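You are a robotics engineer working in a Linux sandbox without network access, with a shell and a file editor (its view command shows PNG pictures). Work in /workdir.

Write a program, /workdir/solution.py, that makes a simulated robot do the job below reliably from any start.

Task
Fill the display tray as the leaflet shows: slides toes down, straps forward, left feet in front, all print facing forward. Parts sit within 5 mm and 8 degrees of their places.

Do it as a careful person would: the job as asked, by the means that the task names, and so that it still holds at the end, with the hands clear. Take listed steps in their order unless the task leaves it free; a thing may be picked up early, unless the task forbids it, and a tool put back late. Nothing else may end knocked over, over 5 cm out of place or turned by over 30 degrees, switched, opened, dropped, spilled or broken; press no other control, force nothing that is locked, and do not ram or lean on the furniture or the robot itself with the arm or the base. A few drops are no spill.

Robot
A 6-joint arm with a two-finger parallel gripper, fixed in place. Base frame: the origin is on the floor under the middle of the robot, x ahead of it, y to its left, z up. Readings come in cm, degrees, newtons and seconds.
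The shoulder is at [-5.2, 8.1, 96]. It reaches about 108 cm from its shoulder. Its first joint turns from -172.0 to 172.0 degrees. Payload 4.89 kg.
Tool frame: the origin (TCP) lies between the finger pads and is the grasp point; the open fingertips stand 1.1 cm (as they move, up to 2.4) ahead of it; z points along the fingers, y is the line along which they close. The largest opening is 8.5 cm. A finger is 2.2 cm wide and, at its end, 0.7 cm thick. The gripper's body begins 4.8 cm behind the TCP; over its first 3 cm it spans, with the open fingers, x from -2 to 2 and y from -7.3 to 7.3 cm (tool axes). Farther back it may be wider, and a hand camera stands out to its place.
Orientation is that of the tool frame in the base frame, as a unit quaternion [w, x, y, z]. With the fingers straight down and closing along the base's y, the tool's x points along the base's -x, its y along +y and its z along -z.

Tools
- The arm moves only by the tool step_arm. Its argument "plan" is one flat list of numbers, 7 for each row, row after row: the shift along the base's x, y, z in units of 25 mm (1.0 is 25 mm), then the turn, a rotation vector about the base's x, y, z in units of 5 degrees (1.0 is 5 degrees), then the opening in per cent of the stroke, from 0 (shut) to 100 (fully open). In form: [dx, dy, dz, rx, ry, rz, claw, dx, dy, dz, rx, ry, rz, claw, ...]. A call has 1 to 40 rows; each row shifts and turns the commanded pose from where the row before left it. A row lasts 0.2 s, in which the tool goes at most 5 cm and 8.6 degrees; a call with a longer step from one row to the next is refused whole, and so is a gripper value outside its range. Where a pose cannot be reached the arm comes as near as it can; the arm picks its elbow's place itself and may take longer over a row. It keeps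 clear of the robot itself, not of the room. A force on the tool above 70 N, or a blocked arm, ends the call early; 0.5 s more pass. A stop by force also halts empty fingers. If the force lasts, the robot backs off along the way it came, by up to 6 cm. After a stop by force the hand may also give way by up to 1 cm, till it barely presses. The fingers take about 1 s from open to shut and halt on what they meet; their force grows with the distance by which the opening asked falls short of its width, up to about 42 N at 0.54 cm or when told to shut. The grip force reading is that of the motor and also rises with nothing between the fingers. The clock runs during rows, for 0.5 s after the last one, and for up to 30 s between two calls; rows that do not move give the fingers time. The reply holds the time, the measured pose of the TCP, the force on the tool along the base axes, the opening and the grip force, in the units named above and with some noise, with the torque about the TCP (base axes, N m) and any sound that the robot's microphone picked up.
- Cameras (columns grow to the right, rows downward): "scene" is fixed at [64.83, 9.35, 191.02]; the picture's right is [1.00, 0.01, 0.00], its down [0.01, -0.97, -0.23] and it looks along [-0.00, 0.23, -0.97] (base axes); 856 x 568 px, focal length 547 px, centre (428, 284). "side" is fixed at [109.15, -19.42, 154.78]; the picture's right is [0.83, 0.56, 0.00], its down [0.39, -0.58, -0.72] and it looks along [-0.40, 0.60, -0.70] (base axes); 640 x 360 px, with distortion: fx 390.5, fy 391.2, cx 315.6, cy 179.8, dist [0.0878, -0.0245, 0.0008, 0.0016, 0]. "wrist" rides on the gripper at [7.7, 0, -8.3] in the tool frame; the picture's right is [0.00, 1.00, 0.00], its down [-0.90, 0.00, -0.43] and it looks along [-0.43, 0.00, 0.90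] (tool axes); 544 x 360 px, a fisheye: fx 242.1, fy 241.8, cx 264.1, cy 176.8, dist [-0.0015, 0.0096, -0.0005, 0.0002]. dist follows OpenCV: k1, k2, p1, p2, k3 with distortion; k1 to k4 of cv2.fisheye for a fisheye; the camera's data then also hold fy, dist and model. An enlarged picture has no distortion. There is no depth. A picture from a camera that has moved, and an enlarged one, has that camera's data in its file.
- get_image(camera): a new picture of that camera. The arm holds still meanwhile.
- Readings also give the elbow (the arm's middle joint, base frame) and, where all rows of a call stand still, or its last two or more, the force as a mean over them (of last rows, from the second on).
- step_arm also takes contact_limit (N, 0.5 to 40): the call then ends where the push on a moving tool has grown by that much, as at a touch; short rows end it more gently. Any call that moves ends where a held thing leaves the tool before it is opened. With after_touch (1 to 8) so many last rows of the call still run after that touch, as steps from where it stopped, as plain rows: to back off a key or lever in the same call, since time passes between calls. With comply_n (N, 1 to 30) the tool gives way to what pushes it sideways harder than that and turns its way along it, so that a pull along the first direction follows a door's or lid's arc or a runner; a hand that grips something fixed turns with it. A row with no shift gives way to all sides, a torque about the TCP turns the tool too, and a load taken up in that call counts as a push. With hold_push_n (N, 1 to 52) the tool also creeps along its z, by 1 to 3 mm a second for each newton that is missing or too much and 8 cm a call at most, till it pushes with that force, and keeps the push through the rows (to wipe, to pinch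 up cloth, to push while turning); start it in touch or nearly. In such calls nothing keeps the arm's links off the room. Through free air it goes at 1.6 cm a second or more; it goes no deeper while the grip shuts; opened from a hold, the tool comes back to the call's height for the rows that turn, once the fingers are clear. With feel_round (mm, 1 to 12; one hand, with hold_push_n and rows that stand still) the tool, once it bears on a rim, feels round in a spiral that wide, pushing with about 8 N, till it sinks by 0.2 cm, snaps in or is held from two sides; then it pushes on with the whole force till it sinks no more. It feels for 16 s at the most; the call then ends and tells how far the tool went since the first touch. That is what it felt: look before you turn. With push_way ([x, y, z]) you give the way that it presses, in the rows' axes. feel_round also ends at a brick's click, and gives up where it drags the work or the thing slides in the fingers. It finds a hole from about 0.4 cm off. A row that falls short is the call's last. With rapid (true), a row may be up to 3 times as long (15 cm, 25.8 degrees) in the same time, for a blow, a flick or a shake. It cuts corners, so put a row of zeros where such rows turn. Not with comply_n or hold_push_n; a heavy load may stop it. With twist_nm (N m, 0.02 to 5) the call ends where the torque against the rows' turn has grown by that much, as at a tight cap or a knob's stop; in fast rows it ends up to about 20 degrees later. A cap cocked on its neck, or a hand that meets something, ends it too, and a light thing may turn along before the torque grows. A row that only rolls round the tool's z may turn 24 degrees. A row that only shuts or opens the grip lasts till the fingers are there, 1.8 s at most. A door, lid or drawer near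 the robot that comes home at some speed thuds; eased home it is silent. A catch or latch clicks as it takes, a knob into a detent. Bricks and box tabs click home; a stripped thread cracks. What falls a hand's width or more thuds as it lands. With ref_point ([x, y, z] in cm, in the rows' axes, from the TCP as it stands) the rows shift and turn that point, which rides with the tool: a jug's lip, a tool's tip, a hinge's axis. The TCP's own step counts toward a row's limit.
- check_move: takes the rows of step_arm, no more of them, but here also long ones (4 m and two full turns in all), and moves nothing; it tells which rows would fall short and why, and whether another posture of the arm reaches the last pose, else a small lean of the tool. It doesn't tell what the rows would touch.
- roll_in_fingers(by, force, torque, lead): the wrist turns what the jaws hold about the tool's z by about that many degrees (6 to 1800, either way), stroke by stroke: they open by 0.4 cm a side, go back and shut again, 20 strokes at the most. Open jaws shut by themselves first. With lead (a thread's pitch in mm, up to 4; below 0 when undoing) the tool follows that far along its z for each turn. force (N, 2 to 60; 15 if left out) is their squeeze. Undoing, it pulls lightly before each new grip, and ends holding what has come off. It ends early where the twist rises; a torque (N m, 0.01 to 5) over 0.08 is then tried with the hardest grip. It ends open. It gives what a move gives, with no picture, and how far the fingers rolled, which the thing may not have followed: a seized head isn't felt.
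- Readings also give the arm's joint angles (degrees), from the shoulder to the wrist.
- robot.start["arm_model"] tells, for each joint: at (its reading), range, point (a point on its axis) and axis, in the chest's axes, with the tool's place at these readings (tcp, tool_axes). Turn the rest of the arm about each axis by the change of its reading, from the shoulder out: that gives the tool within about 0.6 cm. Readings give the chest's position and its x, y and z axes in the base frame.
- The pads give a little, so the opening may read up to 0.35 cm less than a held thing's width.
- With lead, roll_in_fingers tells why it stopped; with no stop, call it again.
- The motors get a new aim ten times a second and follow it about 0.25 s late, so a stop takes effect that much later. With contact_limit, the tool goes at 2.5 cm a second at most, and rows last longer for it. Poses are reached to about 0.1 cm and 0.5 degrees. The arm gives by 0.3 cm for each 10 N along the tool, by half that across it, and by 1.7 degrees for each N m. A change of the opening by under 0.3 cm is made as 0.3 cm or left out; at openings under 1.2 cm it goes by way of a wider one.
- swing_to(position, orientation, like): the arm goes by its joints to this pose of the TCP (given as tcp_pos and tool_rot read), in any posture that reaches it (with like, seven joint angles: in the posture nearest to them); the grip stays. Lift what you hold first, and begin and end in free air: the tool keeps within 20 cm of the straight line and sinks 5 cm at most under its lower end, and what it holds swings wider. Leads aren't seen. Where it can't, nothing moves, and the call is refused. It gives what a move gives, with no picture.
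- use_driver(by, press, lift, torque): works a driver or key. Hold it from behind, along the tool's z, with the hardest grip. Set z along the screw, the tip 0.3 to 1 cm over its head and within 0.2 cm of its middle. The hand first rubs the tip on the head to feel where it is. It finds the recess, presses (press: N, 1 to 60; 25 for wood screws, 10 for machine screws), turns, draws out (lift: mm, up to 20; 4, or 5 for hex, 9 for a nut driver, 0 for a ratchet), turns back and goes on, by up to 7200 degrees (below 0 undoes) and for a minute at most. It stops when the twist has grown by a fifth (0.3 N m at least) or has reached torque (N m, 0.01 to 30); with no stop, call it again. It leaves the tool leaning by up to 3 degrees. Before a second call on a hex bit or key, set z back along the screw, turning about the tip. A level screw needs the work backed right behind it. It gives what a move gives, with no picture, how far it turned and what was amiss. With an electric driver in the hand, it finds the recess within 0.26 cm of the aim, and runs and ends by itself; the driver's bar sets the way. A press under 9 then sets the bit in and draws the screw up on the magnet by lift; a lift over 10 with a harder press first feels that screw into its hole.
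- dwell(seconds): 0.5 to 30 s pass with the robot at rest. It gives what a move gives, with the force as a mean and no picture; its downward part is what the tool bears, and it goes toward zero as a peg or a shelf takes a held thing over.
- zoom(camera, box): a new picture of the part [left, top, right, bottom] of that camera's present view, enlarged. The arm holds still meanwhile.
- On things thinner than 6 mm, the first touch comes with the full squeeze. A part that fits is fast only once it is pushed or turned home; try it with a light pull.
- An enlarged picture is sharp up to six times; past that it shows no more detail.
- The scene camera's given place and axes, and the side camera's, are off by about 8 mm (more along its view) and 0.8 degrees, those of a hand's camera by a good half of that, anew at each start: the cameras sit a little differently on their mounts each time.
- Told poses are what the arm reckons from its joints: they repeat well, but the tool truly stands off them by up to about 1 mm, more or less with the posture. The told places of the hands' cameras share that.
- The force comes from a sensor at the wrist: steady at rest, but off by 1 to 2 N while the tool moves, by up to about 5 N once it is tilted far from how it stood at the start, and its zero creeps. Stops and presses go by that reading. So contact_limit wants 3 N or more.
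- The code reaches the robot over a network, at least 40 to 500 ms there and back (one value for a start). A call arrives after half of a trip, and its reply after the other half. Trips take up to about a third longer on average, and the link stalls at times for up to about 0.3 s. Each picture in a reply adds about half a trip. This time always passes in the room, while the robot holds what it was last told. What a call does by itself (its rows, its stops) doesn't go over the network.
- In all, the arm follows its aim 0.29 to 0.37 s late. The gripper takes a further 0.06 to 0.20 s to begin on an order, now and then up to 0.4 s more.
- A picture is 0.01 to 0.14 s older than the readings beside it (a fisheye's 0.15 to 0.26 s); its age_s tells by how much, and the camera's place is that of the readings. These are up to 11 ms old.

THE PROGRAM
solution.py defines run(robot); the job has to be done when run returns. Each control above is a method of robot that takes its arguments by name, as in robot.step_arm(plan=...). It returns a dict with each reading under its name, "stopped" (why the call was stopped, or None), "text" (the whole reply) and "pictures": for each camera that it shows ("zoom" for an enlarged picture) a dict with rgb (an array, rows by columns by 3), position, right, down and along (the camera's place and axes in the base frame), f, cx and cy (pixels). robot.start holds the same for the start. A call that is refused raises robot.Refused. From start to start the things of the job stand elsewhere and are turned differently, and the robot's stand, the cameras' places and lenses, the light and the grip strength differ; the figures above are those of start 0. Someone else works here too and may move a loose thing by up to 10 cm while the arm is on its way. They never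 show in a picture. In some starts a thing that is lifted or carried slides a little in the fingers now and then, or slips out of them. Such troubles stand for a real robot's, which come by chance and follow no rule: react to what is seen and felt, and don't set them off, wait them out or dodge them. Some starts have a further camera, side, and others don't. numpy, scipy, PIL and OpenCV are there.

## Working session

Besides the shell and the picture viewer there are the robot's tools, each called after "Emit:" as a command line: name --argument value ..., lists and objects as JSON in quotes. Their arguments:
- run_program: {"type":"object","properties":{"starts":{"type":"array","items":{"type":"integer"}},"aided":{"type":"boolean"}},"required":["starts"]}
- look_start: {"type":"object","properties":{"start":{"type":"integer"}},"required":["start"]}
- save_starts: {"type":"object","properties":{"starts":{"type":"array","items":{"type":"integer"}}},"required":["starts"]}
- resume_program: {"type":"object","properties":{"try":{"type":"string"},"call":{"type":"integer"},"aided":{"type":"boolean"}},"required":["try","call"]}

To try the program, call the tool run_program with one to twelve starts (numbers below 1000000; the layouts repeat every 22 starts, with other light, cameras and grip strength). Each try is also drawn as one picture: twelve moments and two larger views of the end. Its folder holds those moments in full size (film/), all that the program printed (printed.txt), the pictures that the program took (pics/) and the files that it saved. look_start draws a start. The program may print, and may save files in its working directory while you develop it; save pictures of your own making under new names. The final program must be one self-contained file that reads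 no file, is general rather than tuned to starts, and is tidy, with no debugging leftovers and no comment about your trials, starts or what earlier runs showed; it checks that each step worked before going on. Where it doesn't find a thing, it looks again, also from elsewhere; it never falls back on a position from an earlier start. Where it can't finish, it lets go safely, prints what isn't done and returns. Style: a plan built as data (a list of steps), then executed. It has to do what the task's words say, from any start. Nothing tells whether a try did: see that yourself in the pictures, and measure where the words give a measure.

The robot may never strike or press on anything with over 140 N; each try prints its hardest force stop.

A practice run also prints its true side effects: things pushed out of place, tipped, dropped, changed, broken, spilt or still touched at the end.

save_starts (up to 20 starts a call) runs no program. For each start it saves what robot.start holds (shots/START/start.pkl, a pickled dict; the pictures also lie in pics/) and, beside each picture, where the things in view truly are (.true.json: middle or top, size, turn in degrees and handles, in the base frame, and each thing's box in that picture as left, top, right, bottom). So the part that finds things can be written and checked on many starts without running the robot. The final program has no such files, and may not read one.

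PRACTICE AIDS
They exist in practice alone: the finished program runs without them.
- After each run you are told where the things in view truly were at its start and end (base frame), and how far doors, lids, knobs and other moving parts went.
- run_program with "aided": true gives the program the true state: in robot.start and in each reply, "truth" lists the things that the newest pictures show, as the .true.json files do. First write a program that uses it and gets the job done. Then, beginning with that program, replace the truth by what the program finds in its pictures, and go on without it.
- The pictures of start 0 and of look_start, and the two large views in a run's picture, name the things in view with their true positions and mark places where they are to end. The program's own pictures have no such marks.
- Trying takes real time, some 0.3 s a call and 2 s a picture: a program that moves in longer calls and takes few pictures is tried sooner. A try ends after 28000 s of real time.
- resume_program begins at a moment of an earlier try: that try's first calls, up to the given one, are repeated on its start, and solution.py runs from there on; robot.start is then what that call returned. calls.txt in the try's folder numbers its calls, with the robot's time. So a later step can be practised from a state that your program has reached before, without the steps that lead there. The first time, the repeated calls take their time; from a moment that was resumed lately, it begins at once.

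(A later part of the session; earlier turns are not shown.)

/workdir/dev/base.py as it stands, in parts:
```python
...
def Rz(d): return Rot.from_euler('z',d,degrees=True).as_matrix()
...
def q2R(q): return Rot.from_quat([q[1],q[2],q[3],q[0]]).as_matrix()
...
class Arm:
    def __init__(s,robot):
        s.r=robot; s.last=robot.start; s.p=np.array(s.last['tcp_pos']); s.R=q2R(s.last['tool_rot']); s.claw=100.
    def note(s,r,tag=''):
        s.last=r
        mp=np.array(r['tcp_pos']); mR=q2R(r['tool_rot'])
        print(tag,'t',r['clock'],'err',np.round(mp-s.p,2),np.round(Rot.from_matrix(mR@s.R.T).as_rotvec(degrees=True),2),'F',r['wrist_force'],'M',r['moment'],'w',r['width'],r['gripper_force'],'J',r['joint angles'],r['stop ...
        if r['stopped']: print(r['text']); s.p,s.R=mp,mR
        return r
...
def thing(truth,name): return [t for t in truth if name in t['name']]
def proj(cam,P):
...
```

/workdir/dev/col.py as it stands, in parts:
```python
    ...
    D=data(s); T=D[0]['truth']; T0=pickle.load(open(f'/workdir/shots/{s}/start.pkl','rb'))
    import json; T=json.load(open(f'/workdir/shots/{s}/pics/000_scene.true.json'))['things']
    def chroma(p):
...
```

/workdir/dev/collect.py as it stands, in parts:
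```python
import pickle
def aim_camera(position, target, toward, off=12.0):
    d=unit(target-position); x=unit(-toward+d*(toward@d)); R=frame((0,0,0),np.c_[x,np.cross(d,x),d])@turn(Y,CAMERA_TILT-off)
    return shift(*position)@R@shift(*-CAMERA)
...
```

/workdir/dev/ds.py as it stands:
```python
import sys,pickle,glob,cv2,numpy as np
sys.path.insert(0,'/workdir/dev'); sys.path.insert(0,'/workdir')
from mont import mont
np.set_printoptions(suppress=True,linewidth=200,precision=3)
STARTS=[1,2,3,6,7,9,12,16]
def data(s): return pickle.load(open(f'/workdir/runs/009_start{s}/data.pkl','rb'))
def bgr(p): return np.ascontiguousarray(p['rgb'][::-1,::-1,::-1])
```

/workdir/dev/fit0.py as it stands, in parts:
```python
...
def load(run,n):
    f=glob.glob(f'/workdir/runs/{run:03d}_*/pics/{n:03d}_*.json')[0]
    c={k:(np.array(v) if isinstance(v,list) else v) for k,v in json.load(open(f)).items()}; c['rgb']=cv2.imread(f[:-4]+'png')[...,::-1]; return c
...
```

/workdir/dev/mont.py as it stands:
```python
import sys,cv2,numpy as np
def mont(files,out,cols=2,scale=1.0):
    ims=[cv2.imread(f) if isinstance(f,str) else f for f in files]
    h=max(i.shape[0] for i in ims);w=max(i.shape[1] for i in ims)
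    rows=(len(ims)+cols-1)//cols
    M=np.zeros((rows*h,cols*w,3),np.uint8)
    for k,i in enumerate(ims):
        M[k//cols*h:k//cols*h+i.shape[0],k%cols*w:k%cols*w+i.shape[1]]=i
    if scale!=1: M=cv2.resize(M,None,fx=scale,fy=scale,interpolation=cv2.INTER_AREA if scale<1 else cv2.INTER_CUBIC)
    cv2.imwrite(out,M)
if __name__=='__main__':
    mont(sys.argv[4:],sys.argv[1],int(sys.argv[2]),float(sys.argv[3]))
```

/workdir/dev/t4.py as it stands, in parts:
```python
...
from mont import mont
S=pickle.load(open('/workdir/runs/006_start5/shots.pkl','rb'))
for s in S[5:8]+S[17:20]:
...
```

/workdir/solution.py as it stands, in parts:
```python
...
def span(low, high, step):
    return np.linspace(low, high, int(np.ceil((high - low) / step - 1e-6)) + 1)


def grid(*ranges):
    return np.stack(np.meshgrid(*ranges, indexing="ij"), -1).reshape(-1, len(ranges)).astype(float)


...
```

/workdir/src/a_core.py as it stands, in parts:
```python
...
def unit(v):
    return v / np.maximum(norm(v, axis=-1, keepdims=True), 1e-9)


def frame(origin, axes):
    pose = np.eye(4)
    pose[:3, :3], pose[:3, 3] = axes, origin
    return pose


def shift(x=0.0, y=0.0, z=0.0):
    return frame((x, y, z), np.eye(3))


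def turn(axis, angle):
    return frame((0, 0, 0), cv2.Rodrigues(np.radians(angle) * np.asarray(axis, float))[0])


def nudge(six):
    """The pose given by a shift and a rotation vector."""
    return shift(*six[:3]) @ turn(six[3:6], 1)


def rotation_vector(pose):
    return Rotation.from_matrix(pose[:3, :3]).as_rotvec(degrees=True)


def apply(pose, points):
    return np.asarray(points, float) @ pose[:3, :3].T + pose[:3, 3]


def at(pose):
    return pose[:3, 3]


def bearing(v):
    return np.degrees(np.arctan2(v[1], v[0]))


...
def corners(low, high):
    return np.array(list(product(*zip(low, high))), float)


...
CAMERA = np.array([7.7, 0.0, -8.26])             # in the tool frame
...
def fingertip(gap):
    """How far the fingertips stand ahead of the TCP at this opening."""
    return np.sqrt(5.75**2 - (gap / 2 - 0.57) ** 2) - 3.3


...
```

View /workdir/v/a.png

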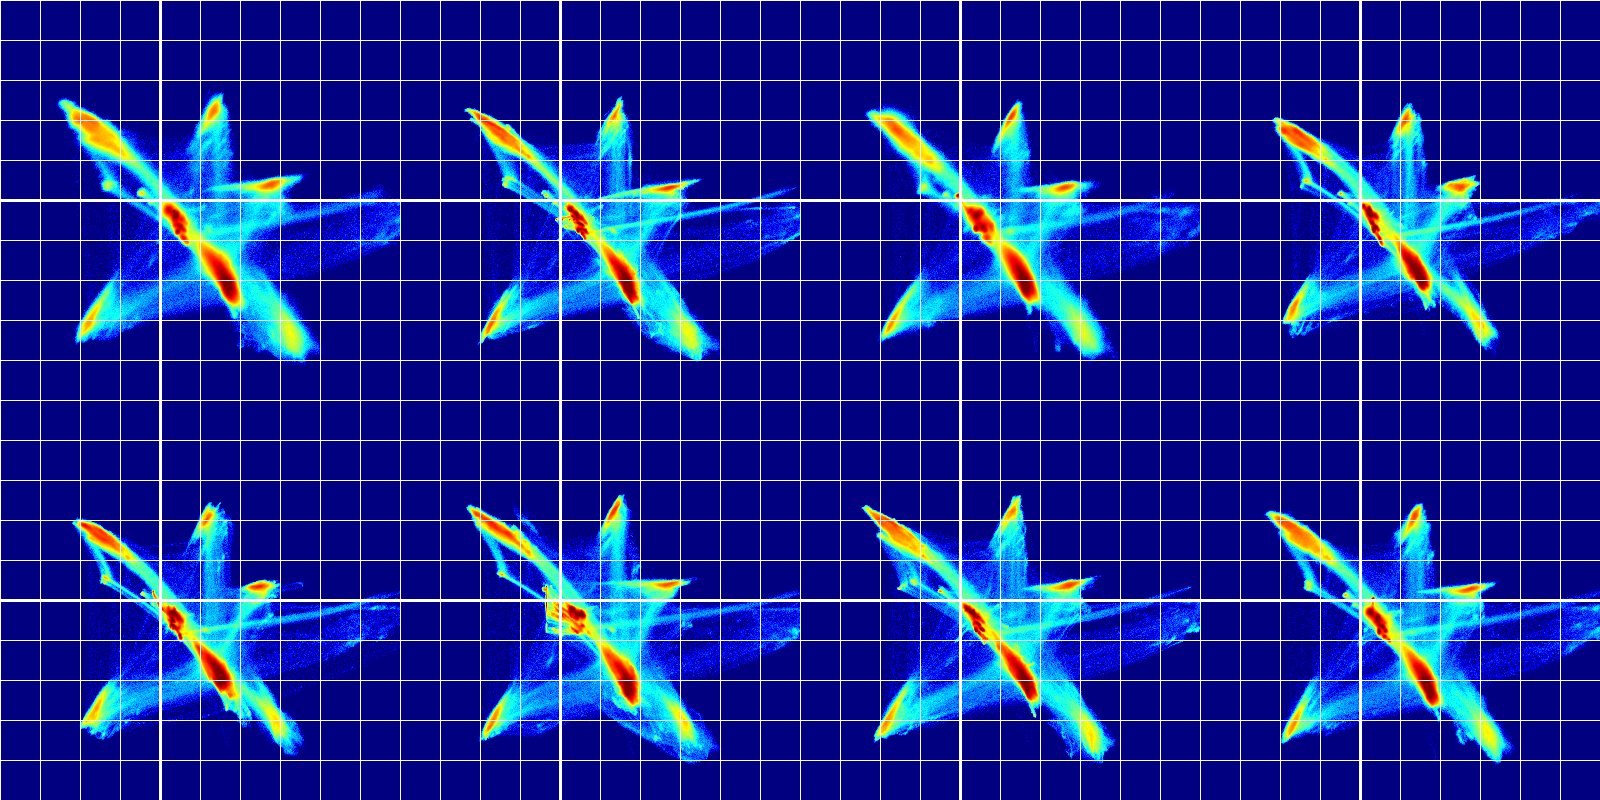

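```bash
cd /workdir/dev; cat > col3.py <<'EOF'
from ds import *
from solution import *
import base as B, json
S={}
for s in STARTS:
    D=data(s); T=json.load(open(f'/workdir/shots/{s}/pics/000_scene.true.json'))['things']
    def sm(p): return cv2.GaussianBlur(p['rgb'].astype(np.float32),(0,0),1)
    allp=np.vstack([sm(d['pic']).reshape(-1,3)[::7] for d in D[5:7]]); l=np.log(allp+4); c=l[:,[0,2]]-l[:,[1]]
    m=(c[:,0]>.1)&(c[:,0]<.5)&(c[:,1]<-.25)&(c[:,1]>-.9); w=np.median(c[m],0); g=np.exp([.27-w[0],0,-.4-w[1]])
    for d in D:
        im=sm(d['pic'])
        def add(k,P):
            uv=B.proj(d['pic'],P).astype(int); uv=uv[((uv>=0)&(uv<544)).all(1)]; S.setdefault(k,[]).append(np.c_[im[uv[:,1],uv[:,0]],np.tile(g,(len(uv),1))])
        if ' ' in d['tag']:
            t=B.thing(T,d['tag'])[0]; R=B.Rz(t['yaw']); add(d['tag'].split()[0],grid(span(-1.5,1.5,.1),span(-6,6,.1),[-.5])@R.T+t['centre'])
        if d['tag']=='short':
            t=B.thing(T,'short')[1]; R=B.Rz(t['yaw']); add('wood',grid(span(-8,8,.1),span(-5,5,.1),[-4])@R.T+t['centre'])
for c in (0,3):
  print('c',c)
  for k,v in S.items():
    v=np.vstack(v); x=v[:,:3]; r=np.sqrt(x*v[:,3:])+c*(x/255)**6; a=r[:,0]-r[:,1]; b=r[:,2]-r[:,1]; M=x.max(1); o=[]
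    for lo in (20,50,90,130,170,205,230):
        m=(M>lo)&(M<lo+30)
        o.append(f'{lo}:{np.median(a[m]):.1f}±{a[m].std():.1f},{np.median(b[m]):.1f}' if m.sum()>30 else '-')
    print(k,' '.join(o))
EOF
python3 col3.py
```

```text
c 0
wood 20:1.2±0.1,-1.5 50:1.3±0.2,-1.6 90:1.4±0.2,-1.7 130:1.5±0.2,-1.9 170:1.6±0.1,-2.0 205:1.6±0.1,-2.1 230:1.6±0.1,-2.1
purple - 50:1.0±0.1,1.7 90:1.2±0.1,2.1 130:1.2±0.1,2.1 170:1.3±0.1,2.1 205:1.3±0.1,2.1 230:1.3±0.1,2.0
orange - 50:2.4±0.2,-2.4 90:2.7±0.3,-2.5 130:3.0±0.3,-3.0 170:3.1±0.2,-3.2 205:3.2±0.2,-3.4 230:3.0±0.4,-3.3
pink - 50:2.2±0.1,0.2 90:2.4±0.2,0.3 130:2.6±0.3,0.3 170:2.7±0.2,0.4 205:2.7±0.3,0.3 230:2.5±0.4,0.3
green 20:-1.3±0.1,-2.3 50:-1.4±0.1,-2.4 90:-1.7±0.1,-2.8 130:-1.7±0.1,-3.0 170:-1.8±0.1,-3.2 205:-1.8±0.1,-3.3 -
c 3
wood 20:1.2±0.1,-1.5 50:1.3±0.2,-1.6 90:1.5±0.2,-1.7 130:1.6±0.2,-1.9 170:1.9±0.2,-2.1 205:2.5±0.2,-2.4 230:2.7±0.1,-2.6
purple - 50:1.0±0.1,1.7 90:1.2±0.1,2.1 130:1.3±0.1,2.2 170:1.4±0.1,2.5 205:1.6±0.2,3.1 230:1.6±0.3,3.7
orange - 50:2.4±0.2,-2.4 90:2.7±0.3,-2.5 130:3.2±0.3,-3.0 170:3.5±0.3,-3.2 205:4.2±0.3,-3.4 230:5.0±0.5,-3.5
pink - 50:2.2±0.1,0.2 90:2.4±0.2,0.3 130:2.8±0.3,0.3 170:3.1±0.2,0.4 205:3.8±0.4,0.4 230:4.4±0.6,0.5
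green 20:-1.3±0.1,-2.3 50:-1.4±0.1,-2.4 90:-1.7±0.1,-2.8 130:-1.8±0.1,-3.1 170:-2.1±0.2,-3.6 205:-2.5±0.1,-4.1 -
```

```bash
cd /workdir; cat > src/b_vision.py <<'EOF'


# --------------------------------------------------------------------------------------- vision

# Limits of sqrt(red) - sqrt(green) and of sqrt(blue) - sqrt(green), with the wood as white balance.
COLOURS = {
    "blue": (-9, -0.4, 0.6, 9), "pink": (1.45, 4.0, -0.6, 1.05), "green": (-9, -0.3, -9, -1.1),
    "orange": (2.15, 4.4, -9, -1.8), "purple": (0.25, 2.1, 1.05, 9), "red": (3.7, 12, -2.3, 1.0),
    "wood": (0.65, 2.35, -2.9, -0.95), "grey": (-0.45, 0.95, -1.2, 0.45),
}
WOOD_TINT = np.array([0.27, 0.0, -0.40])         # log of red, green and blue over green


@dataclass
class Camera:
    """What is learnt about a camera: the error of its mount, and its white balance."""
    error: np.ndarray = field(default_factory=lambda: np.zeros(6))
    gain: np.ndarray = field(default_factory=lambda: np.ones(3, np.float32))

    def balance(self, views):
        pixels = np.log(np.vstack([view.rgb[::3, ::3].reshape(-1, 3) for view in views]) + 4)
        tint = pixels - pixels[:, [1]]
        wood = tint[np.all(abs(tint - WOOD_TINT) < (0.2, 1, 0.22), axis=1)]
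        if len(wood) > 500:
            self.gain = np.exp(WOOD_TINT - np.median(wood, axis=0)).astype(np.float32)


class View:
    """An undistorted picture with its camera's pose. A picture from the hand also has the tool's."""

    def __init__(self, picture, camera, tool=None, gap=None):
        self.rgb = cv2.GaussianBlur(picture["rgb"].astype(np.float32), (0, 0), 0.7)
        self.focal, self.centre = picture["f"], np.array([picture["cx"], picture["cy"]]) - 0.5
        axes = Rotation.from_matrix(np.array([picture[k] for k in ("right", "down", "along")]).T).as_matrix()
        self.told = frame(picture["position"] if tool is None else apply(tool, CAMERA), axes)
        self.camera, self.tool, self._channels = camera, tool, {}
        self.free = np.ones(self.rgb.shape[:2], np.uint8)
        if tool is not None:
            self._mask_hand(gap)

    @property
    def pose(self):
        return self.told @ nudge(self.camera.error)

    def pixels(self, local):
        """Where points, given in the camera's frame, lie in the picture."""
        return self.focal * local[..., :2] / np.maximum(local[..., 2:], 0.5) + self.centre

    def _mask_hand(self, gap):
        tip, pad = fingertip(gap), gap / 2
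        finger = [corners((-1.1, pad, tip - 3.8), (1.1, pad + 0.9, tip)),
                  np.vstack([corners((-1.4, pad + 0.2, tip - 3.2), (1.4, pad + 1.7, tip - 3.2)),
                             corners((-2, min(pad, 1), -6), (2, 6.6, -6))])]
        for part in finger + [part * (1, -1, 1) for part in finger] + [corners((-3, -4.5, -8), (3, 4.5, -4.4))]:
            shape = self.pixels(apply(inv(self.pose) @ self.tool, part))
            cv2.fillConvexPoly(self.free, cv2.convexHull(np.round(shape).astype(np.int32)), 0)

    def channel(self, name):
        """A picture of one quality: how well a colour is met, brightness, thin bright lines or all hues."""
        if name not in self._channels:
            root = np.sqrt(self.rgb * self.camera.gain)
            red, green, blue = np.moveaxis(root, 2, 0)
            if name in COLOURS:
                a, b, (a0, a1, b0, b1) = red - green, blue - green, COLOURS[name]
                image = np.clip(0.5 + np.minimum.reduce([a - a0, a1 - a, b - b0, b1 - b]) / 0.7, 0, 1)
            elif name == "bright":
                image = root.mean(2) / 1.5
            elif name == "rim":
                image = np.maximum(blue - 0.7 * red, 1.5) / 1.2
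            elif name == "line":
                size = 2 * int(0.5 * self.focal / (at(self.pose)[2] - TABLE - 8)) + 3
                hill = cv2.morphologyEx(self.channel("bright"), cv2.MORPH_TOPHAT, np.ones((size, size)))
                image = np.tanh(2.5 * hill) * self.channel("wood")
            else:
                image = np.dstack([root.mean(2) / 1.5, (red - green) / 1.5, (blue - green) / 1.5])
            self._channels[name] = np.ascontiguousarray(image, np.float32)
        return self._channels[name]

    def sample(self, name, points):
        """The channel at points of the room; NaN where they are out of sight."""
        where = self.pixels(apply(inv(self.pose), points))[:, ::-1].T
        values = map_coordinates(self.channel(name), where, order=1)
        return np.where(map_coordinates(self.free, where, order=0) > 0, values, np.nan)

    def flattened(self, image, plane, half, step):
        """The image laid onto a plane, as a square map round the plane's origin, with rows along y."""
        local = inv(self.pose) @ plane @ shift(-half * step, -half * step)
        lens = np.array([[self.focal, 0, self.centre[0]], [0, self.focal, self.centre[1]], [0, 0, 1]])
        mapping = lens @ np.c_[local[:3, :2] * step, at(local)]
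        size = 2 * half + 1
        flat = cv2.warpPerspective(image, mapping, (size, size), flags=cv2.INTER_LINEAR | cv2.WARP_INVERSE_MAP)
        return flat * (np.add.outer(np.arange(size) * mapping[2, 1], np.arange(size) * mapping[2, 0]) > -mapping[2, 2])


def seen_share(views, name, points):
    """The mean of a channel over the points that the views show; 0 if they show none."""
    values = np.concatenate([view.sample(name, points) for view in views])
    return float(np.nanmean(values)) if np.isfinite(values).any() else 0.0


def plan_view(views, name, plane, half, step):
    """The mean of the views' channel on a plane, and how many of them show each spot."""
    total = sum(view.flattened(view.channel(name) * view.free, plane, half, step) for view in views)
    count = sum(view.flattened(view.free.astype(np.float32), plane, half, step) for view in views)
    return total / np.maximum(count, 1), count


def scan(views, pattern, centre, radius, yaws, step, count=1):
    """The best (score, pose) on the table for a pattern of level patches.

    A patch is (channel, height, x0, x1, y0, y1, weight), and adds its weighted mean to the score.
    """
    inner = int(radius / step)
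    half = inner + int(max(np.hypot(max(map(abs, p[2:4])), max(map(abs, p[4:6]))) for p in pattern) / step) + 2
    maps = {key: plan_view(views, key[0], shift(centre[0], centre[1], TABLE + key[1]), half, step)[0]
            for key in {patch[:2] for patch in pattern}}
    found = []
    for yaw in yaws:
        spin = cv2.getRotationMatrix2D((half, half), float(yaw), 1)
        sums = {key: cv2.integral(cv2.warpAffine(image, spin, image.shape), sdepth=cv2.CV_32F)
                for key, image in maps.items()}
        score = np.zeros((2 * inner + 1,) * 2, np.float32)
        for patch in pattern:
            x0, x1, y0, y1 = (half - inner + round(v / step) + k for v, k in zip(patch[2:6], (0, 1, 0, 1)))
            a, b, c, d = (sums[patch[:2]][y:y + len(score), x:x + len(score)] for y in (y0, y1) for x in (x0, x1))
            score += (d - b - c + a) * (patch[6] / ((x1 - x0) * (y1 - y0)))
        for _ in range(count):
            _, best, _, spot = cv2.minMaxLoc(score)
            offset = (np.array(spot) - inner) * step
            found.append((best, shift(centre[0], centre[1], TABLE) @ turn(Z, yaw) @ shift(*offset)))
            cv2.circle(score, spot, int(3 / step), -9, -1)
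    kept = []
    for best, pose in sorted(found, key=lambda item: -item[0]):
        if all(norm(at(pose) - at(other)) > 3 for _, other in kept):
            kept.append((best, pose))
    return kept[:count]


def edge(start, end, out, step=0.4):
    """Marks along a straight edge: rows of a point, the edge's way and the way out of the thing."""
    start, end = np.array(start, float), np.array(end, float)
    count = max(2, round(norm(end - start) / step))
    points = start + (np.arange(count)[:, None] + 0.5) / count * (end - start)
    return np.c_[points, np.tile(np.r_[unit(end - start), out], (count, 1))]


def strip(start, end, across, width=0.3, step=0.4):
    """Marks along both sides of a narrow face."""
    return np.vstack([edge(start + side * across * width / 2, end + side * across * width / 2, side * across, step)
                      for side in (-1, 1)])


def outline(parts, eye, step=0.3):
    """Marks along the outline of a union of convex parts, as seen from eye."""
    ahead = unit(np.vstack(parts).mean(0) - eye)
    first = unit(np.cross(ahead, np.eye(3)[np.argmin(abs(ahead))]))
    axes = np.c_[first, np.cross(ahead, first), ahead]

    def flat(points):
        local = (points - eye) @ axes
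        return local[:, :2] / np.maximum(local[:, 2:], 0.5)

    rings = [part[cv2.convexHull(flat(part).astype(np.float32), returnPoints=False)[:, 0]] for part in parts]
    marks = []
    for ring in rings:
        sides = np.roll(ring, -1, 0) - ring
        ends = np.cumsum(norm(np.cross(sides, unit(ring - eye)), axis=1))
        starts, along = np.r_[0, ends[:-1]], np.arange(step / 2, ends[-1], step)
        k = np.searchsorted(ends, along)
        points = ring[k] + sides[k] * ((along - starts[k]) / (ends[k] - starts[k]))[:, None]
        out = unit(np.cross(sides[k], points - eye))
        probes, clear = flat(points + 0.05 * out), np.ones(len(k), bool)
        for other in rings:
            shape = flat(other)
            way, offset = np.roll(shape, -1, 0) - shape, probes[:, None] - shape
            clear &= np.any(way[:, 0] * offset[..., 1] - way[:, 1] * offset[..., 0] < 0, axis=1)
        marks.append(np.c_[points, unit(sides[k]), out][clear])
    return np.vstack(marks)


def find_edges(view, name, local, marks, reach):
    """Look across each mark for a drop of the channel (for "hues": any change) within reach.

    Returns, for the marks in sight, their points, the edges' pixels, the normals, the pixels per cm
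    and whether an edge was found.
    """
    points = apply(local, marks[:, :3])
    spot = view.pixels(points)
    way = unit(view.pixels(points + 0.02 * marks[:, 3:6] @ local[:3, :3].T) - spot)
    normal = way[:, ::-1] * (-1, 1)
    outer = view.pixels(points + 0.02 * marks[:, 6:9] @ local[:3, :3].T) - spot
    normal *= np.where(np.sum(outer * normal, axis=1, keepdims=True) < 0, -1, 1)
    shown = (points[:, 2] > 3) & (map_coordinates(view.free, spot[:, ::-1].T, order=0) > 0)
    points, spot, way, normal = points[shown], spot[shown], way[shown], normal[shown]
    scale = view.focal / points[:, 2]
    if not len(points):
        return marks[shown, :3], spot, normal, scale, scale > 0
    ticks = np.arange(-12, 13)
    pitch = np.maximum(reach * scale, 2.5) / 9
    lines = (spot[:, None] + (pitch[:, None] * ticks)[..., None] * normal[:, None]).astype(np.float32)
    profile = sum(cv2.remap(view.channel(name), lines + np.float32(k * way[:, None]), None, cv2.INTER_LINEAR,
                            borderMode=cv2.BORDER_REPLICATE) for k in (-2, -1, 0, 1, 2)) / 5
    drop = profile[:, :-4] - profile[:, 4:]
    drop = norm(drop, axis=2) if drop.ndim == 3 else drop
    peak = (drop[:, 1:-1] >= drop[:, :-2]) & (drop[:, 1:-1] > drop[:, 2:])
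    k = np.argmax(np.sqrt(np.maximum(drop[:, 1:-1], 0)) * peak * np.exp(-0.5 * (ticks[3:-3] / 8) ** 2), axis=1)
    before, top, after = (drop[np.arange(len(k)), k + j] for j in range(3))
    offset = ticks[3:-3][k] + np.clip(0.5 * (before - after) / np.minimum(before - 2 * top + after, -1e-6), -1, 1)
    found = peak[np.arange(len(k)), k] & (top > 0.1)
    return marks[shown, :3], spot + (offset * pitch)[:, None] * normal, normal, scale, found


def adjust(views, cues, placing, spread, reaches):
    """Vary numbers, from 0 and within their spread, till a model's edges lie on those in the views.

    placing(numbers, view) gives the model's pose in the camera's frame, and cues(eye) its pairs of
    channel and marks. Returns the numbers, and the share of the marks that then lie on an edge.
    """
    spread = np.array(spread, float)
    numbers, loose = np.zeros(len(spread)), np.flatnonzero(spread)
    for reach in reaches:
        groups = []
        for view in views:
            local = placing(numbers, view)
            rows = [find_edges(view, name, local, marks, reach) for name, marks in cues(at(inv(local)))]
            groups.append([np.concatenate(column) for column in zip(*rows)])
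        scale, found = (np.concatenate([group[k] for group in groups]) for k in (3, 4))

        def misses(values):
            return np.concatenate([np.sum((view.pixels(apply(placing(values, view), points)) - edges) * normal, axis=1)
                                   for view, (points, edges, normal, _, _) in zip(views, groups)])

        miss = misses(numbers)
        slope = np.array([(misses(numbers + 1e-3 * np.eye(len(spread))[k]) - miss) / 1e-3 for k in loose]).T
        width, change = np.maximum(0.45 * reach * scale, 1.0), np.zeros(len(loose))
        for _ in range(4):
            weight = found / (1 + ((miss + slope @ change) / width) ** 2) ** 2 / (2 * width) ** 2
            stiffness = slope.T @ (slope * weight[:, None]) + np.diag(spread[loose] ** -2)
            change = -np.linalg.solve(stiffness, slope.T @ (weight * miss) + numbers[loose] / spread[loose] ** 2)
        numbers[loose] += change
    close = found & (abs(miss + slope @ change) < np.maximum(0.08 * scale, 1.0))
    return numbers, close.sum() / max(len(close), 30)


def fit(views, cues, pose, spread, reaches=(0.8, 0.5, 0.3, 0.2, 0.12, 0.12), held=False):
    """Refine the pose of a thing, in the room or (held) in the tool's frame. Also gives the share that fits."""
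    start = {view: inv(view.pose) @ (view.tool @ pose if held else pose) for view in views}
    numbers, share = adjust(views, cues, lambda values, view: start[view] @ nudge(values), spread, reaches)
    return pose @ nudge(numbers), share
EOF
cat > src/c_things.py <<'EOF'


# --------------------------------------------------------------------------------------- things

TABLE = 74.0
ON_TABLE = (3, 3, 0, 0, 0, 15)                   # spread of a pose that only slides and turns

# The tray's origin lies on the table under its middle, with x to the right and y to the rear.
TRAY_X, TRAY_Y, WALL, RIM, BACK_RIM, FLOOR = 13.75, 6.1, 0.3, 10.1, 11.3, 0.4
TRAY_PARTS = [corners((-TRAY_X, -TRAY_Y, 0), (TRAY_X, TRAY_Y, RIM)),
              corners((WALL - TRAY_X, TRAY_Y - WALL, 0), (TRAY_X - WALL, TRAY_Y, BACK_RIM))]
TRAY_RIM = np.vstack(
    [strip(np.array([-13, y, z]), np.array([13, y, z]), Y) for y, z in ((-5.95, RIM), (5.25, RIM), (5.95, BACK_RIM))]
    + [strip(np.array([x, -5.6, RIM]), np.array([x, 4.9, RIM]), X, step=0.25) for x in (-13.6, 13.6)])
TRAY_PATTERN = [("blue", RIM, -13.5, 13.5, -5.9, 5.9, 0.5), ("blue", 1, -13.5, 13.5, -5.9, 5.9, 0.5)]
TRAY_PATTERN += [("blue", z, *side, -0.1) for z in (1, RIM) for side in
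                 ((-15.5, -14.2, -6, 6), (14.2, 15.5, -6, 6), (-13, 13, -8, -6.6), (-13, 13, 7.2, 8.5))]


def tray_outline(eye):
    return [("blue", outline(TRAY_PARTS, eye, 0.5))]


def tray_rim(eye):
    return [("rim", TRAY_RIM)]
EOF
cat > dev/lib.py <<'EOF'
import sys,glob
sys.path.insert(0,'/workdir/dev')
exec(''.join(open(f).read() for f in sorted(glob.glob('/workdir/src/[a-z]_*.py'))))
from ds import *
import json,time
def truth(s): return json.load(open(f'/workdir/shots/{s}/pics/000_scene.true.json'))['things']
def tpose(t,z=None): c=t['centre']; return shift(c[0],c[1],74 if z is None else c[2]+z)@turn(Z,t['yaw'])
def th(T,n): return [t for t in T if n in t['name']]
def diff(a,b): d=inv(b)@a; return np.r_[at(d),rotation_vector(d)].round(2)
def views(s,err=None):
    D=data(s); cam=Camera(); sc=Camera(); V={}
    for d in D: V.setdefault(d['tag'],[]).append(View(d['pic'],sc) if d['tag']=='scene' else View(d['pic'],cam,d['tool'],8.5))
    cam.balance(V['tray']); sc.balance(V['scene'])
    try: cam.error=np.load(f'/workdir/dev/he_{s}.npy') if err is None else err
    except FileNotFoundError: pass
    return V
def show(view,items,sc=1,crop=None,flip=True,gain=1):
    im=cv2.resize(np.clip(view.rgb[...,::-1]*gain*(.6+.4*view.free[...,None]),0,255).astype(np.uint8),None,fx=sc,fy=sc,interpolation=cv2.INTER_CUBIC); allp=[]
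    for cues,pose in items:
        loc=inv(view.pose)@pose
        for k,(n,m) in enumerate(cues(at(inv(loc)))):
            for u,v in (view.pixels(apply(loc,m[:,:3]))+.5)*sc-.5:
                if abs(u)<5000 and abs(v)<5000: cv2.circle(im,(int(u*16),int(v*16)),9,[(0,255,255),(255,255,0),(0,0,255)][k%3],-1,cv2.LINE_AA,4); allp.append((u,v))
    if crop:
        c=np.clip(np.median(allp,0),crop//2,np.array(im.shape[1::-1])-crop//2).astype(int); im=im[c[1]-crop//2:c[1]+crop//2,c[0]-crop//2:c[0]+crop//2]
    return np.ascontiguousarray(im[::-1,::-1]) if flip and view.tool is not None else im
EOF
cat > dev/t5.py <<'EOF'
from lib import *
ims=[]
for s in STARTS:
    V=views(s,np.zeros(6)); T=truth(s); tp=tpose(th(T,'tray')[0]); t0=time.time()
    sv=V['scene'][0]; c=at(sv.pose)+sv.pose[:3,2]*(74-at(sv.pose)[2])/sv.pose[2,2]
    (sc,p),(sc2,_)=scan([sv],TRAY_PATTERN,c,55,np.arange(-135,45,4),.6,2)
    print(s,'scene',round(sc,2),round(sc2,2),diff(p,tp)[[0,1,5]],end=' ')
    (sc,p),=scan(V['tray'],TRAY_PATTERN,at(p),6,bearing(p[:3,0])+np.arange(-8,9,2),.3)
    print('wrist',round(sc,2),diff(p,tp)[[0,1,5]],round(time.time()-t0,2))
    cam=V['tray'][0].camera
    for mode in (0,1):
        W=V['tray']; q=p; cam.error=np.zeros(6)
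        if mode==0: old=[v.told.copy() for v in W]
        for v,d,o in zip(W,data(s),old): v.told=frame(d['pic']['position'],o[:3,:3]) if mode==0 else o
        for cues,re in((tray_outline,(1.5,1,.6,.4,.3)),(tray_rim,(.25,.2,.15,.1,.1,.1))):
            x,sh=adjust(W,cues,lambda x,v:inv(v.told@nudge(cam.error+x[6:]))@q@nudge(x[:6]),[3,3,.3,0,0,5,.5,.5,.5,.6,.6,.6],re)
            q=q@nudge(x[:6]); cam.error=cam.error+x[6:]
        print('   ',mode,round(sh,2),diff(q,tp)[[0,1,2,5]],cam.error,[diff(fit([v],tray_rim,q,ON_TABLE,(.1,.1,.1))[0],q)[:2].tolist() for v in W],round(time.time()-t0,2))
    np.save(f'he_{s}.npy',cam.error)
    if s in(1,6): ims+=[show(v,[(tray_rim,q)]) for v in W[:3]]
mont(ims,'/workdir/v/a.png',3,1)
EOF
cd dev; python3 t5.py
```

```text
1 scene 0.71 0.6 [0.43 0.07 1.  ] wrist 0.63 [ 0.72 -0.23 -1.  ] 0.2
    0 0.7 [-0.07 -0.01 -0.13  0.05] [ 0.405 -0.642 -0.051  0.02   0.3    0.288] [[0.03, -0.01], [-0.02, 0.01], [-0.01, -0.0], [-0.0, -0.01], [0.0, 0.0]] 0.53
    1 0.69 [ 0.04 -0.05 -0.05  0.04] [ 0.392 -0.594 -0.099  0.053  0.315  0.301] [[0.02, -0.01], [0.0, 0.0], [-0.0, 0.01], [-0.01, -0.0], [-0.0, -0.0]] 0.83
2 scene 0.67 0.56 [-1.73 -0.79  2.  ] wrist 0.66 [0.07 0.11 0.  ] 0.17
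    0 0.7 [ 0.19 -0.14 -0.16  0.55] [ 0.032 -0.447  0.078  0.241 -0.281 -0.506] [[-0.01, -0.01], [-0.01, 0.01], [-0.02, -0.01], [0.0, 0.0], [0.01, 0.01]] 0.5
    1 0.7 [ 0.09 -0.02 -0.1   0.57] [ 0.001 -0.397  0.067  0.286 -0.198 -0.483] [[0.0, -0.01], [0.0, 0.01], [-0.01, -0.0], [-0.0, 0.0], [0.0, 0.01]] 0.76
3 scene 0.7 0.59 [-0.98 -1.32  0.  ] wrist 0.65 [-0.08  0.18  0.  ] 0.16
    0 0.89 [ 0.11  0.14 -0.1   0.92] [-0.172 -0.06  -0.806  0.008  0.025 -0.762] [[0.0, 0.01], [0.01, 0.01], [-0.01, -0.01], [0.0, -0.01], [-0.0, 0.01]] 0.48
    1 0.9 [ 0.02  0.02 -0.02  0.7 ] [-0.077 -0.    -0.86   0.044 -0.183 -0.609] [[-0.01, 0.0], [0.04, 0.01], [-0.01, 0.01], [-0.0, -0.01], [-0.0, -0.0]] 0.77
6 scene 0.69 0.55 [0.19 0.41 0.  ] wrist 0.67 [ 0.19 -0.19  0.  ] 0.15
    0 0.59 [-0.13  0.07 -0.02  0.58] [-0.233 -0.02   0.633 -0.142  0.681 -0.149] [[0.0, -0.02], [-0.0, 0.01], [-0.0, 0.0], [-0.01, 0.01], [0.0, 0.0]] 0.48
    1 0.59 [-0.04  0.01 -0.03  0.6 ] [-0.245  0.052  0.68  -0.009  0.706 -0.144] [[0.02, -0.0], [-0.01, -0.0], [0.01, 0.0], [-0.0, 0.0], [-0.0, -0.01]] 0.79
7 scene 0.86 0.65 [0.17 0.38 1.  ] wrist 0.67 [-0.12  0.07  1.  ] 0.18
    0 0.71 [ 0.12  0.12 -0.02  0.2 ] [-0.116  0.311  0.116  0.426 -0.294  0.212] [[0.01, -0.0], [-0.01, -0.01], [0.01, 0.01], [-0.0, 0.01], [-0.0, 0.0]] 0.5
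    1 0.7 [ 0.02 -0.    0.03  0.39] [-0.204  0.313  0.084  0.408 -0.139  0.084] [[0.0, -0.0], [0.01, -0.01], [0.01, 0.01], [-0.0, 0.0], [-0.0, 0.0]] 0.81
9 scene 0.67 0.6 [-1.03  0.73  1.  ] wrist 0.65 [ 0.16  0.41 -1.  ] 0.18
    0 0.66 [ 0.05 -0.03 -0.04 -0.49] [-0.232 -0.278 -1.438  0.499  0.093  0.381] [[0.02, -0.02], [0.01, -0.01], [0.01, 0.01], [-0.01, 0.01], [-0.0, 0.0]] 0.51
    1 0.66 [ 0.    0.04 -0.04 -0.36] [-0.303 -0.317 -1.131  0.464  0.205  0.282] [[0.03, -0.01], [0.01, 0.0], [0.0, 0.01], [-0.01, -0.0], [-0.0, -0.0]] 0.82
12 scene 0.73 0.65 [ 0.59 -0.65  1.  ] wrist 0.64 [-0.32 -0.07  1.  ] 0.18
    0 0.61 [-0.07  0.1   0.01  0.03] [ 0.294  0.129  0.457 -0.202 -0.583 -0.311] [[-0.01, -0.02], [-0.0, 0.02], [-0.02, 0.0], [0.0, 0.0], [0.01, -0.01]] 0.53
    1 0.61 [-0.02  0.01  0.04 -0.1 ] [ 0.318  0.097  0.46  -0.265 -0.662 -0.19 ] [[-0.01, -0.03], [-0.01, 0.01], [-0.01, 0.0], [-0.0, 0.03], [0.01, -0.0]] 0.84
16 scene 0.65 0.54 [-0.86  1.1   1.  ] wrist 0.64 [ 0.32 -0.42 -1.  ] 0.18
    0 0.72 [ 0.04  0.22  0.02 -0.09] [ 0.281  0.508 -0.16  -0.231  0.864 -0.48 ] [[-0.02, -0.01], [-0.0, -0.01], [0.01, -0.03], [0.0, 0.01], [0.0, 0.04]] 0.52
    1 0.73 [ 0.01  0.13  0.01 -0.04] [ 0.232  0.546 -0.136 -0.159  0.934 -0.504] [[-0.01, 0.01], [0.01, -0.01], [0.02, -0.02], [0.0, 0.0], [-0.01, 0.02]] 0.83
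```

```bash
cd /workdir/dev; cat > t6.py <<'EOF'
from lib import *
import base as B
S=pickle.load(open('/workdir/runs/006_start5/shots.pkl','rb')); cam=Camera()
W=[View(s['pictures']['zoom'],cam,frame(s['arm']['tcp_pos'],B.q2R(s['arm']['tool_rot'])),8.5) for s in S]
cam.balance(W[:7]); T=truth(5); q=tpose(th(T,'tray')[0])
for cues,re in((tray_outline,(1.5,1,.6,.4,.3)),(tray_rim,(.25,.2,.15,.1,.1,.1))):
    x,sh=adjust(W[:7],cues,lambda x,v:inv(v.told@nudge(cam.error+x[6:]))@q@nudge(x[:6]),[3,3,0,0,0,5,.5,.5,.9,.6,.6,.6],re); q=q@nudge(x[:6]); cam.error=cam.error+x[6:]
print(cam.error,sh); np.save('he_5.npy',cam.error)
if __name__=='__main__':
  P=tpose(th(T,'purple right')[0]); xs,ys,zs=span(-3.5,3.5,.05),span(-8,8,.05),span(0,5.2,.05); G=grid(xs,ys,zs); w=apply(P,G); out=np.zeros(len(G))
  for v in W[15:25]: out+=np.nan_to_num(v.sample('purple',w),nan=1)<.5
  O=(out==0).reshape(len(xs),len(ys),len(zs)); np.save('hull.npy',O)
  for y in (-7.4,-7.2,-7,-6.5,-6,-5,-4,-3,-2,-1.5,-1,0,1,2,3,4,4.5,5,6,6.5,7,7.2,7.4):
    j=np.argmin(abs(ys-y)); o=[]
    for z in (.1,.5,1,1.5,2,2.5,3,3.5,4,4.5):
        k=np.flatnonzero(O[:,j,np.argmin(abs(zs-z))]); o.append(f'{xs[k[0]]:5.2f},{xs[k[-1]]:4.2f}' if len(k) else ' '*10)
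    zz=np.flatnonzero(O[:,j].any(0)); print(f'{y:5.1f}',' '.join(o),zs[zz[[0,-1]]] if len(zz) else '')
  a=(O.sum(2).T[::-1]*2.4).astype(np.uint8); b=(O.sum(0)[::-1]*2).astype(np.uint8); c=np.hstack([a,b])
  c=cv2.resize(cv2.applyColorMap(c,cv2.COLORMAP_JET),None,fx=2.5,fy=2.5); cv2.imwrite('/workdir/v/a.png',c)
EOF
python3 t6.py
```

```text
[ 0.553  0.06   0.482  0.703 -0.046 -0.013] 0.5848329048843187
 -7.4                                  -0.50,0.15                                                                   [1.25 1.6 ]
 -7.2                       -1.05,1.05 -1.10,1.00 -0.70,0.60                                                        [0.6  2.05]
 -7.0            -1.15,0.95 -1.45,1.40 -1.50,1.40 -1.15,1.05                                                        [0.35 2.25]
 -6.5 -1.30,1.30 -1.65,1.60 -1.85,1.80 -1.85,1.80 -1.60,1.40 -1.15,0.55                                             [0.  2.8]
 -6.0 -1.45,1.60 -1.85,1.80 -2.00,2.00 -2.05,2.00 -1.80,1.60 -1.35,0.80 -0.95,-0.05                                  [0.  3.3]
 -5.0 -1.55,1.80 -1.95,2.00 -2.20,2.15 -2.20,2.15 -1.95,1.75 -1.55,1.05 -1.15,0.25 -0.80,-0.55                       [0.  3.6]
 -4.0 -1.55,1.80 -1.95,2.00 -2.20,2.15 -2.20,2.15 -1.95,1.75 -1.55,1.00 -1.15,0.30 -0.80,-0.45                       [0.   3.65]
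 -3.0 -1.45,1.80 -1.90,2.00 -2.20,2.20 -2.20,2.15 -1.90,1.75 -1.55,1.00 -1.15,0.25 -0.75,-0.50                       [0.  3.6]
 -2.0 -1.65,1.85 -2.05,2.05 -2.25,2.25 -2.25,2.25 -1.95,1.80 -1.55,1.05 -1.15,0.30 -0.75,-0.45                       [0.  3.6]
 -1.5 -1.70,1.90 -2.10,2.10 -2.30,2.30 -2.30,2.30 -2.00,1.80 -1.60,1.05 -1.20,0.30 -0.80,-0.45                       [0.   3.65]
 -1.0 -1.75,2.00 -2.15,2.15 -2.35,2.40 -2.40,2.35 -2.40,2.30 -2.35,2.25 -2.30,2.15 -2.20,1.85 -1.85,1.40 -1.20,-0.65 [0.   4.55]
  0.0 -1.95,2.10 -2.35,2.30 -2.55,2.50 -2.55,2.50 -2.55,2.45 -2.50,2.35 -2.45,2.10 -2.15,1.80 -1.80,1.25 -1.40,0.50 [0.  5.2]
  1.0 -2.15,2.25 -2.55,2.45 -2.75,2.65 -2.75,2.65 -2.75,2.55 -2.70,2.30 -2.40,2.00 -2.10,1.55 -1.65,0.85 -1.25,0.00 [0.   4.95]
  2.0 -2.30,2.40 -2.75,2.55 -2.90,2.80 -2.85,2.75 -2.85,2.55 -2.65,2.25 -2.35,1.85 -1.95,1.20 -1.55,0.35 -1.10,-0.50 [0.   4.75]
  3.0 -2.30,2.45 -2.75,2.60 -2.95,2.80 -2.90,2.75 -2.85,2.50 -2.65,2.15 -2.25,1.60 -1.80,0.80 -1.25,-0.10            [0.   4.45]
  4.0 -2.25,2.40 -2.70,2.60 -3.00,2.75 -2.90,2.70 -2.90,2.50 -2.45,1.95 -1.75,1.05 -1.30,-0.40                       [0.   3.85]
  4.5 -2.10,2.35 -2.50,2.55 -2.95,2.70 -2.90,2.60 -2.50,1.80 -2.10,1.10 -1.70,0.40 -1.30,-0.35                       [0.   3.75]
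  5.0 -2.10,2.25 -2.55,2.45 -2.90,2.60 -2.85,2.55 -2.50,1.90 -2.10,1.10 -1.65,0.35 -0.95,-0.40                       [0.   3.55]
  6.0 -1.70,1.85 -2.10,2.00 -2.50,2.20 -2.60,2.20 -2.35,1.80 -1.90,1.05 -0.80,0.20                                  [0. 3.]
  6.5 -1.35,1.45 -1.70,1.60 -2.10,1.80 -2.35,1.90 -2.15,1.60 -1.50,0.90                                             [0.   2.75]
  7.0 -0.45,0.75 -0.85,0.95 -1.35,1.15 -1.80,1.40 -1.80,1.30 -0.75,0.20                                             [0.  2.5]
  7.2            -0.10,0.55 -0.85,0.80 -1.40,1.00 -1.55,1.05                                                        [0.3 2.4]
  7.4                                  -0.60,0.40 -1.00,0.55                                                        [1.25 2.25]
```

View /workdir/v/a.png

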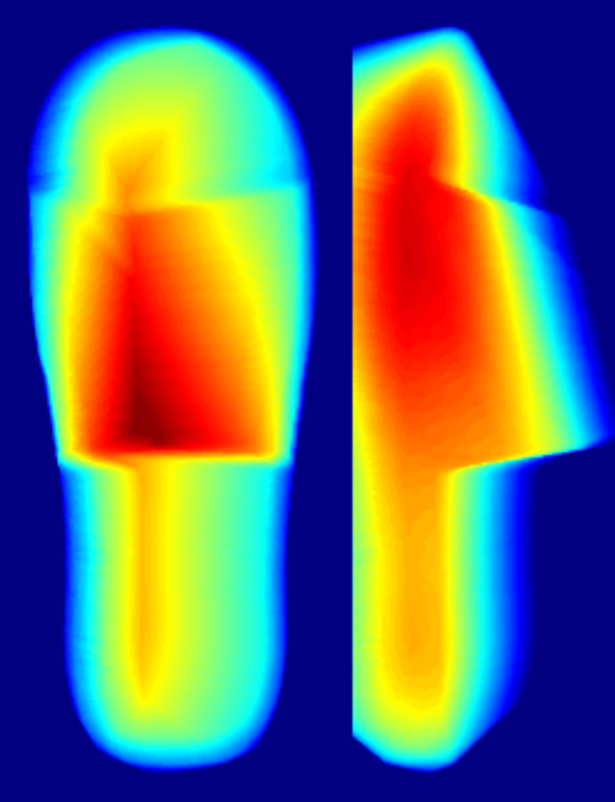

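```bash
cd /workdir; cat >> src/c_things.py <<'EOF'


# A slide's origin lies under its middle, with y toward the toe. Rows of a right sole: y, left and right side.
SOLE = np.array([(-7.43, -0.4, 0.4), (-7.2, -1.1, 1.05), (-6.9, -1.55, 1.5), (-6.5, -1.85, 1.8), (-6, -2.05, 2.0),
                 (-5, -2.2, 2.17), (-3, -2.2, 2.2), (-1.3, -2.33, 2.33), (0, -2.55, 2.5), (2, -2.9, 2.78),
                 (3.5, -2.97, 2.8), (5, -2.9, 2.6), (6, -2.62, 2.22), (6.5, -2.35, 1.9), (7, -1.85, 1.4),
                 (7.28, -1.35, 0.9), (7.45, -0.65, 0.25)])


def slide_parts(foot):
    """The heel, the forefoot and the strap as convex parts."""
    rim = np.vstack([SOLE[:, [2, 0]], SOLE[::-1, [1, 0]]])
    inward = unit(np.roll(rim, -1, 0) - np.roll(rim, 1, 0))[:, ::-1] * (-1, 1)
    spring = 0.055 * np.maximum(rim[:, 1] - 4.3, 0) ** 2
    rings = np.array([np.c_[rim + inset * inward, z + spring] for z, inset in
                      ((0.05, 0.6), (0.45, 0.22), (0.9, 0.02), (1.35, 0), (1.7, 0.13), (1.95, 0.4))])
    arc = np.radians(np.arange(0, 181, 15))
    rise = np.sin(arc) ** 0.8
    strap = np.vstack([np.c_[x + half * np.cos(arc), y + lean * rise, 1.6 + (top - 1.6) * rise] for x, half, y, lean, top in
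                       ((0, 2.38, -1.3, 0.45, 4.72), (-0.08, 2.78, 4.1, -0.35, 3.55))])
    parts = [rings[:, rim[:, 1] <= -3].reshape(-1, 3), rings[:, abs(rim[:, 1] + 2) < 1.1].reshape(-1, 3),
             rings[:, rim[:, 1] > -2].reshape(-1, 3), strap]
    return [part * (1 if foot == "right" else -1, 1, 1) for part in parts]


SLIDE_PARTS = {foot: slide_parts(foot) for foot in ("left", "right")}


def slide_pattern(colour):
    inside = [(-1.8, 1.8, -7, -1.5, 0.45), (-2.4, 2.4, -1.5, 6.5, 0.55)]
    outside = [(-3.6, -2.8, -7, -2), (2.8, 3.6, -7, -2), (-4.4, -3.6, 0, 7), (3.6, 4.4, 0, 7), (-2, 2, -9, -8),
               (-2, 2, 8, 9)]
    return [(colour, 1.7, *patch) for patch in inside] + [(colour, 1.7, *patch, -0.12) for patch in outside]
EOF
cd dev; cat > t7.py <<'EOF'
from t6 import *
def cue(col,foot): return lambda eye:[(col,outline(SLIDE_PARTS[foot],eye))]
P=tpose(th(T,'purple right')[0]); p,sh=fit(W[15:25],cue('purple','right'),P,ON_TABLE); print(diff(p,P),sh)
ims=[show(v,[(cue('purple','right'),p)],1,400) for v in W[15:25]]
mont(ims,'/workdir/v/a.png',5,.9)
ims=[]; TX=[]
for s in STARTS:
    V=views(s); T=truth(s); o=[]
    for n in V:
        if ' ' not in n: continue
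        col,foot=n.split(); tp=tpose(th(T,n)[0]); v=V[n]; t0=time.time()
        (sc,p0),=scan(v,slide_pattern(col),at(tp)+[2,1,0],8,np.arange(0,180,5),.3)
        R={(f,k):fit(v,cue(col,f),p0@turn(Z,k),ON_TABLE) for f in('left','right') for k in(0,180)}
        b=max(R,key=lambda k:R[k][1]); p=R[foot,b[1]][0]; d=diff(p,tp)
        o.append(f"{n[:3]}{foot[0]} {sc:.2f} {d[0]:.2f},{d[1]:.2f},{d[5]:.1f} [{R[foot,b[1]][1]:.2f} {R['left' if foot=='right' else 'right',b[1]][1]:.2f} {R[foot,180-b[1]][1]:.2f}]")
        im=v[0].flattened(v[0].channel('bright'),p@shift(0,-5.2,1.4),50,.04)[::-1]; TX.append((foot,im)); ims.append(cv2.cvtColor(cv2.normalize(im,None,0,255,cv2.NORM_MINMAX).astype(np.uint8),cv2.COLOR_GRAY2BGR))
    print(s,' | '.join(o))
mont(ims,'/workdir/v/b.png',12,1.4); pickle.dump(TX,open('tx.pkl','wb'))
EOF
python3 t7.py
```

```text
[ 0.553  0.06   0.482  0.703 -0.046 -0.013] 0.5848329048843187
[-0.01  0.01  0.    0.    0.    0.33] 0.7013651877133106
1 purl 0.97 -0.05,0.01,0.1 [0.82 0.63 0.27] | orar 0.88 0.12,-0.13,-1.4 [0.66 0.65 0.20] | pinr 0.94 0.09,0.06,-0.0 [0.58 0.59 0.27] | grer 0.91 0.10,0.02,0.2 [0.70 0.60 0.13] | oral 0.97 -0.15,0.14,-1.2 [0.38 0.44 0.22] | pinl 0.90 -0.09,-0.17,1.7 [0.59 0.52 0.14]
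2 purl 0.97 -0.12,-0.01,0.1 [0.86 0.71 0.20] | orar 0.86 0.26,-0.33,-0.4 [0.68 0.66 0.17] | pinr 0.90 0.12,0.08,-0.3 [0.61 0.57 0.23] | grer 0.91 0.25,0.10,0.6 [0.67 0.53 0.24] | oral 0.98 -0.35,-0.13,0.8 [0.45 0.42 0.28] | pinl 0.91 -0.01,-0.11,1.2 [0.55 0.53 0.15]
3 purl 0.97 -0.10,-0.04,0.3 [0.81 0.66 0.22] | orar 0.88 0.08,-0.13,-1.2 [0.61 0.60 0.22] | pinr 0.96 0.16,0.03,-0.3 [0.52 0.72 0.24] | grer 0.91 0.10,0.05,0.9 [0.60 0.56 0.19] | oral 0.98 -0.24,0.04,0.3 [0.48 0.50 0.23] | pinl 0.91 -0.08,-0.08,2.4 [0.54 0.49 0.15]
6 purl 0.97 -0.08,0.08,0.6 [0.83 0.67 0.19] | orar 0.91 0.07,-0.14,-1.4 [0.56 0.55 0.25] | pinr 0.99 0.17,0.08,1.0 [0.44 0.51 0.23] | grer 0.91 0.23,-0.08,0.4 [0.52 0.51 0.19] | oral 0.98 -0.21,0.05,0.9 [0.45 0.42 0.24] | pinl 0.91 -0.06,-0.14,2.1 [0.51 0.42 0.15]
7 purl 0.98 -0.01,0.04,0.6 [0.77 0.68 0.24] | orar 0.91 0.11,-0.13,-1.6 [0.60 0.57 0.20] | pinr 0.98 0.05,0.01,-1.6 [0.46 0.64 0.19] | grer 0.92 0.12,0.03,-0.0 [0.51 0.52 0.17] | oral 0.98 0.03,0.06,0.8 [0.48 0.54 0.18] | pinl 0.91 -0.05,0.11,0.9 [0.52 0.61 0.18]
9 purl 0.98 -0.10,0.02,0.2 [0.79 0.68 0.23] | orar 0.90 0.22,-0.14,-1.2 [0.67 0.58 0.25] | pinr 0.98 0.08,0.07,-0.5 [0.51 0.56 0.23] | grer 0.91 0.17,0.05,0.5 [0.63 0.58 0.17] | oral 0.78 -0.26,0.03,-0.2 [0.63 0.65 0.23] | pinl 0.86 0.11,0.19,0.8 [0.57 0.46 0.23]
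12 purl 0.98 -0.05,-0.01,0.8 [0.79 0.68 0.21] | orar 0.90 0.22,-0.13,-1.3 [0.55 0.48 0.16] | pinr 0.98 0.11,0.10,0.7 [0.55 0.50 0.24] | grer 0.91 0.08,-0.08,0.9 [0.48 0.55 0.20] | oral 0.98 -0.14,0.05,-1.5 [0.41 0.45 0.26] | pinl 0.90 -0.10,-0.04,2.1 [0.50 0.44 0.16]
16 purl 0.98 -0.21,0.01,0.9 [0.78 0.63 0.24] | orar 0.90 0.21,-0.15,-0.9 [0.60 0.59 0.15] | pinr 0.97 0.07,0.06,0.7 [0.58 0.57 0.25] | grer 0.91 0.20,0.03,-0.7 [0.53 0.56 0.16] | oral 0.98 -0.20,-0.11,0.8 [0.46 0.51 0.23] | pinl 0.90 -0.08,-0.03,1.8 [0.53 0.49 0.14]
```

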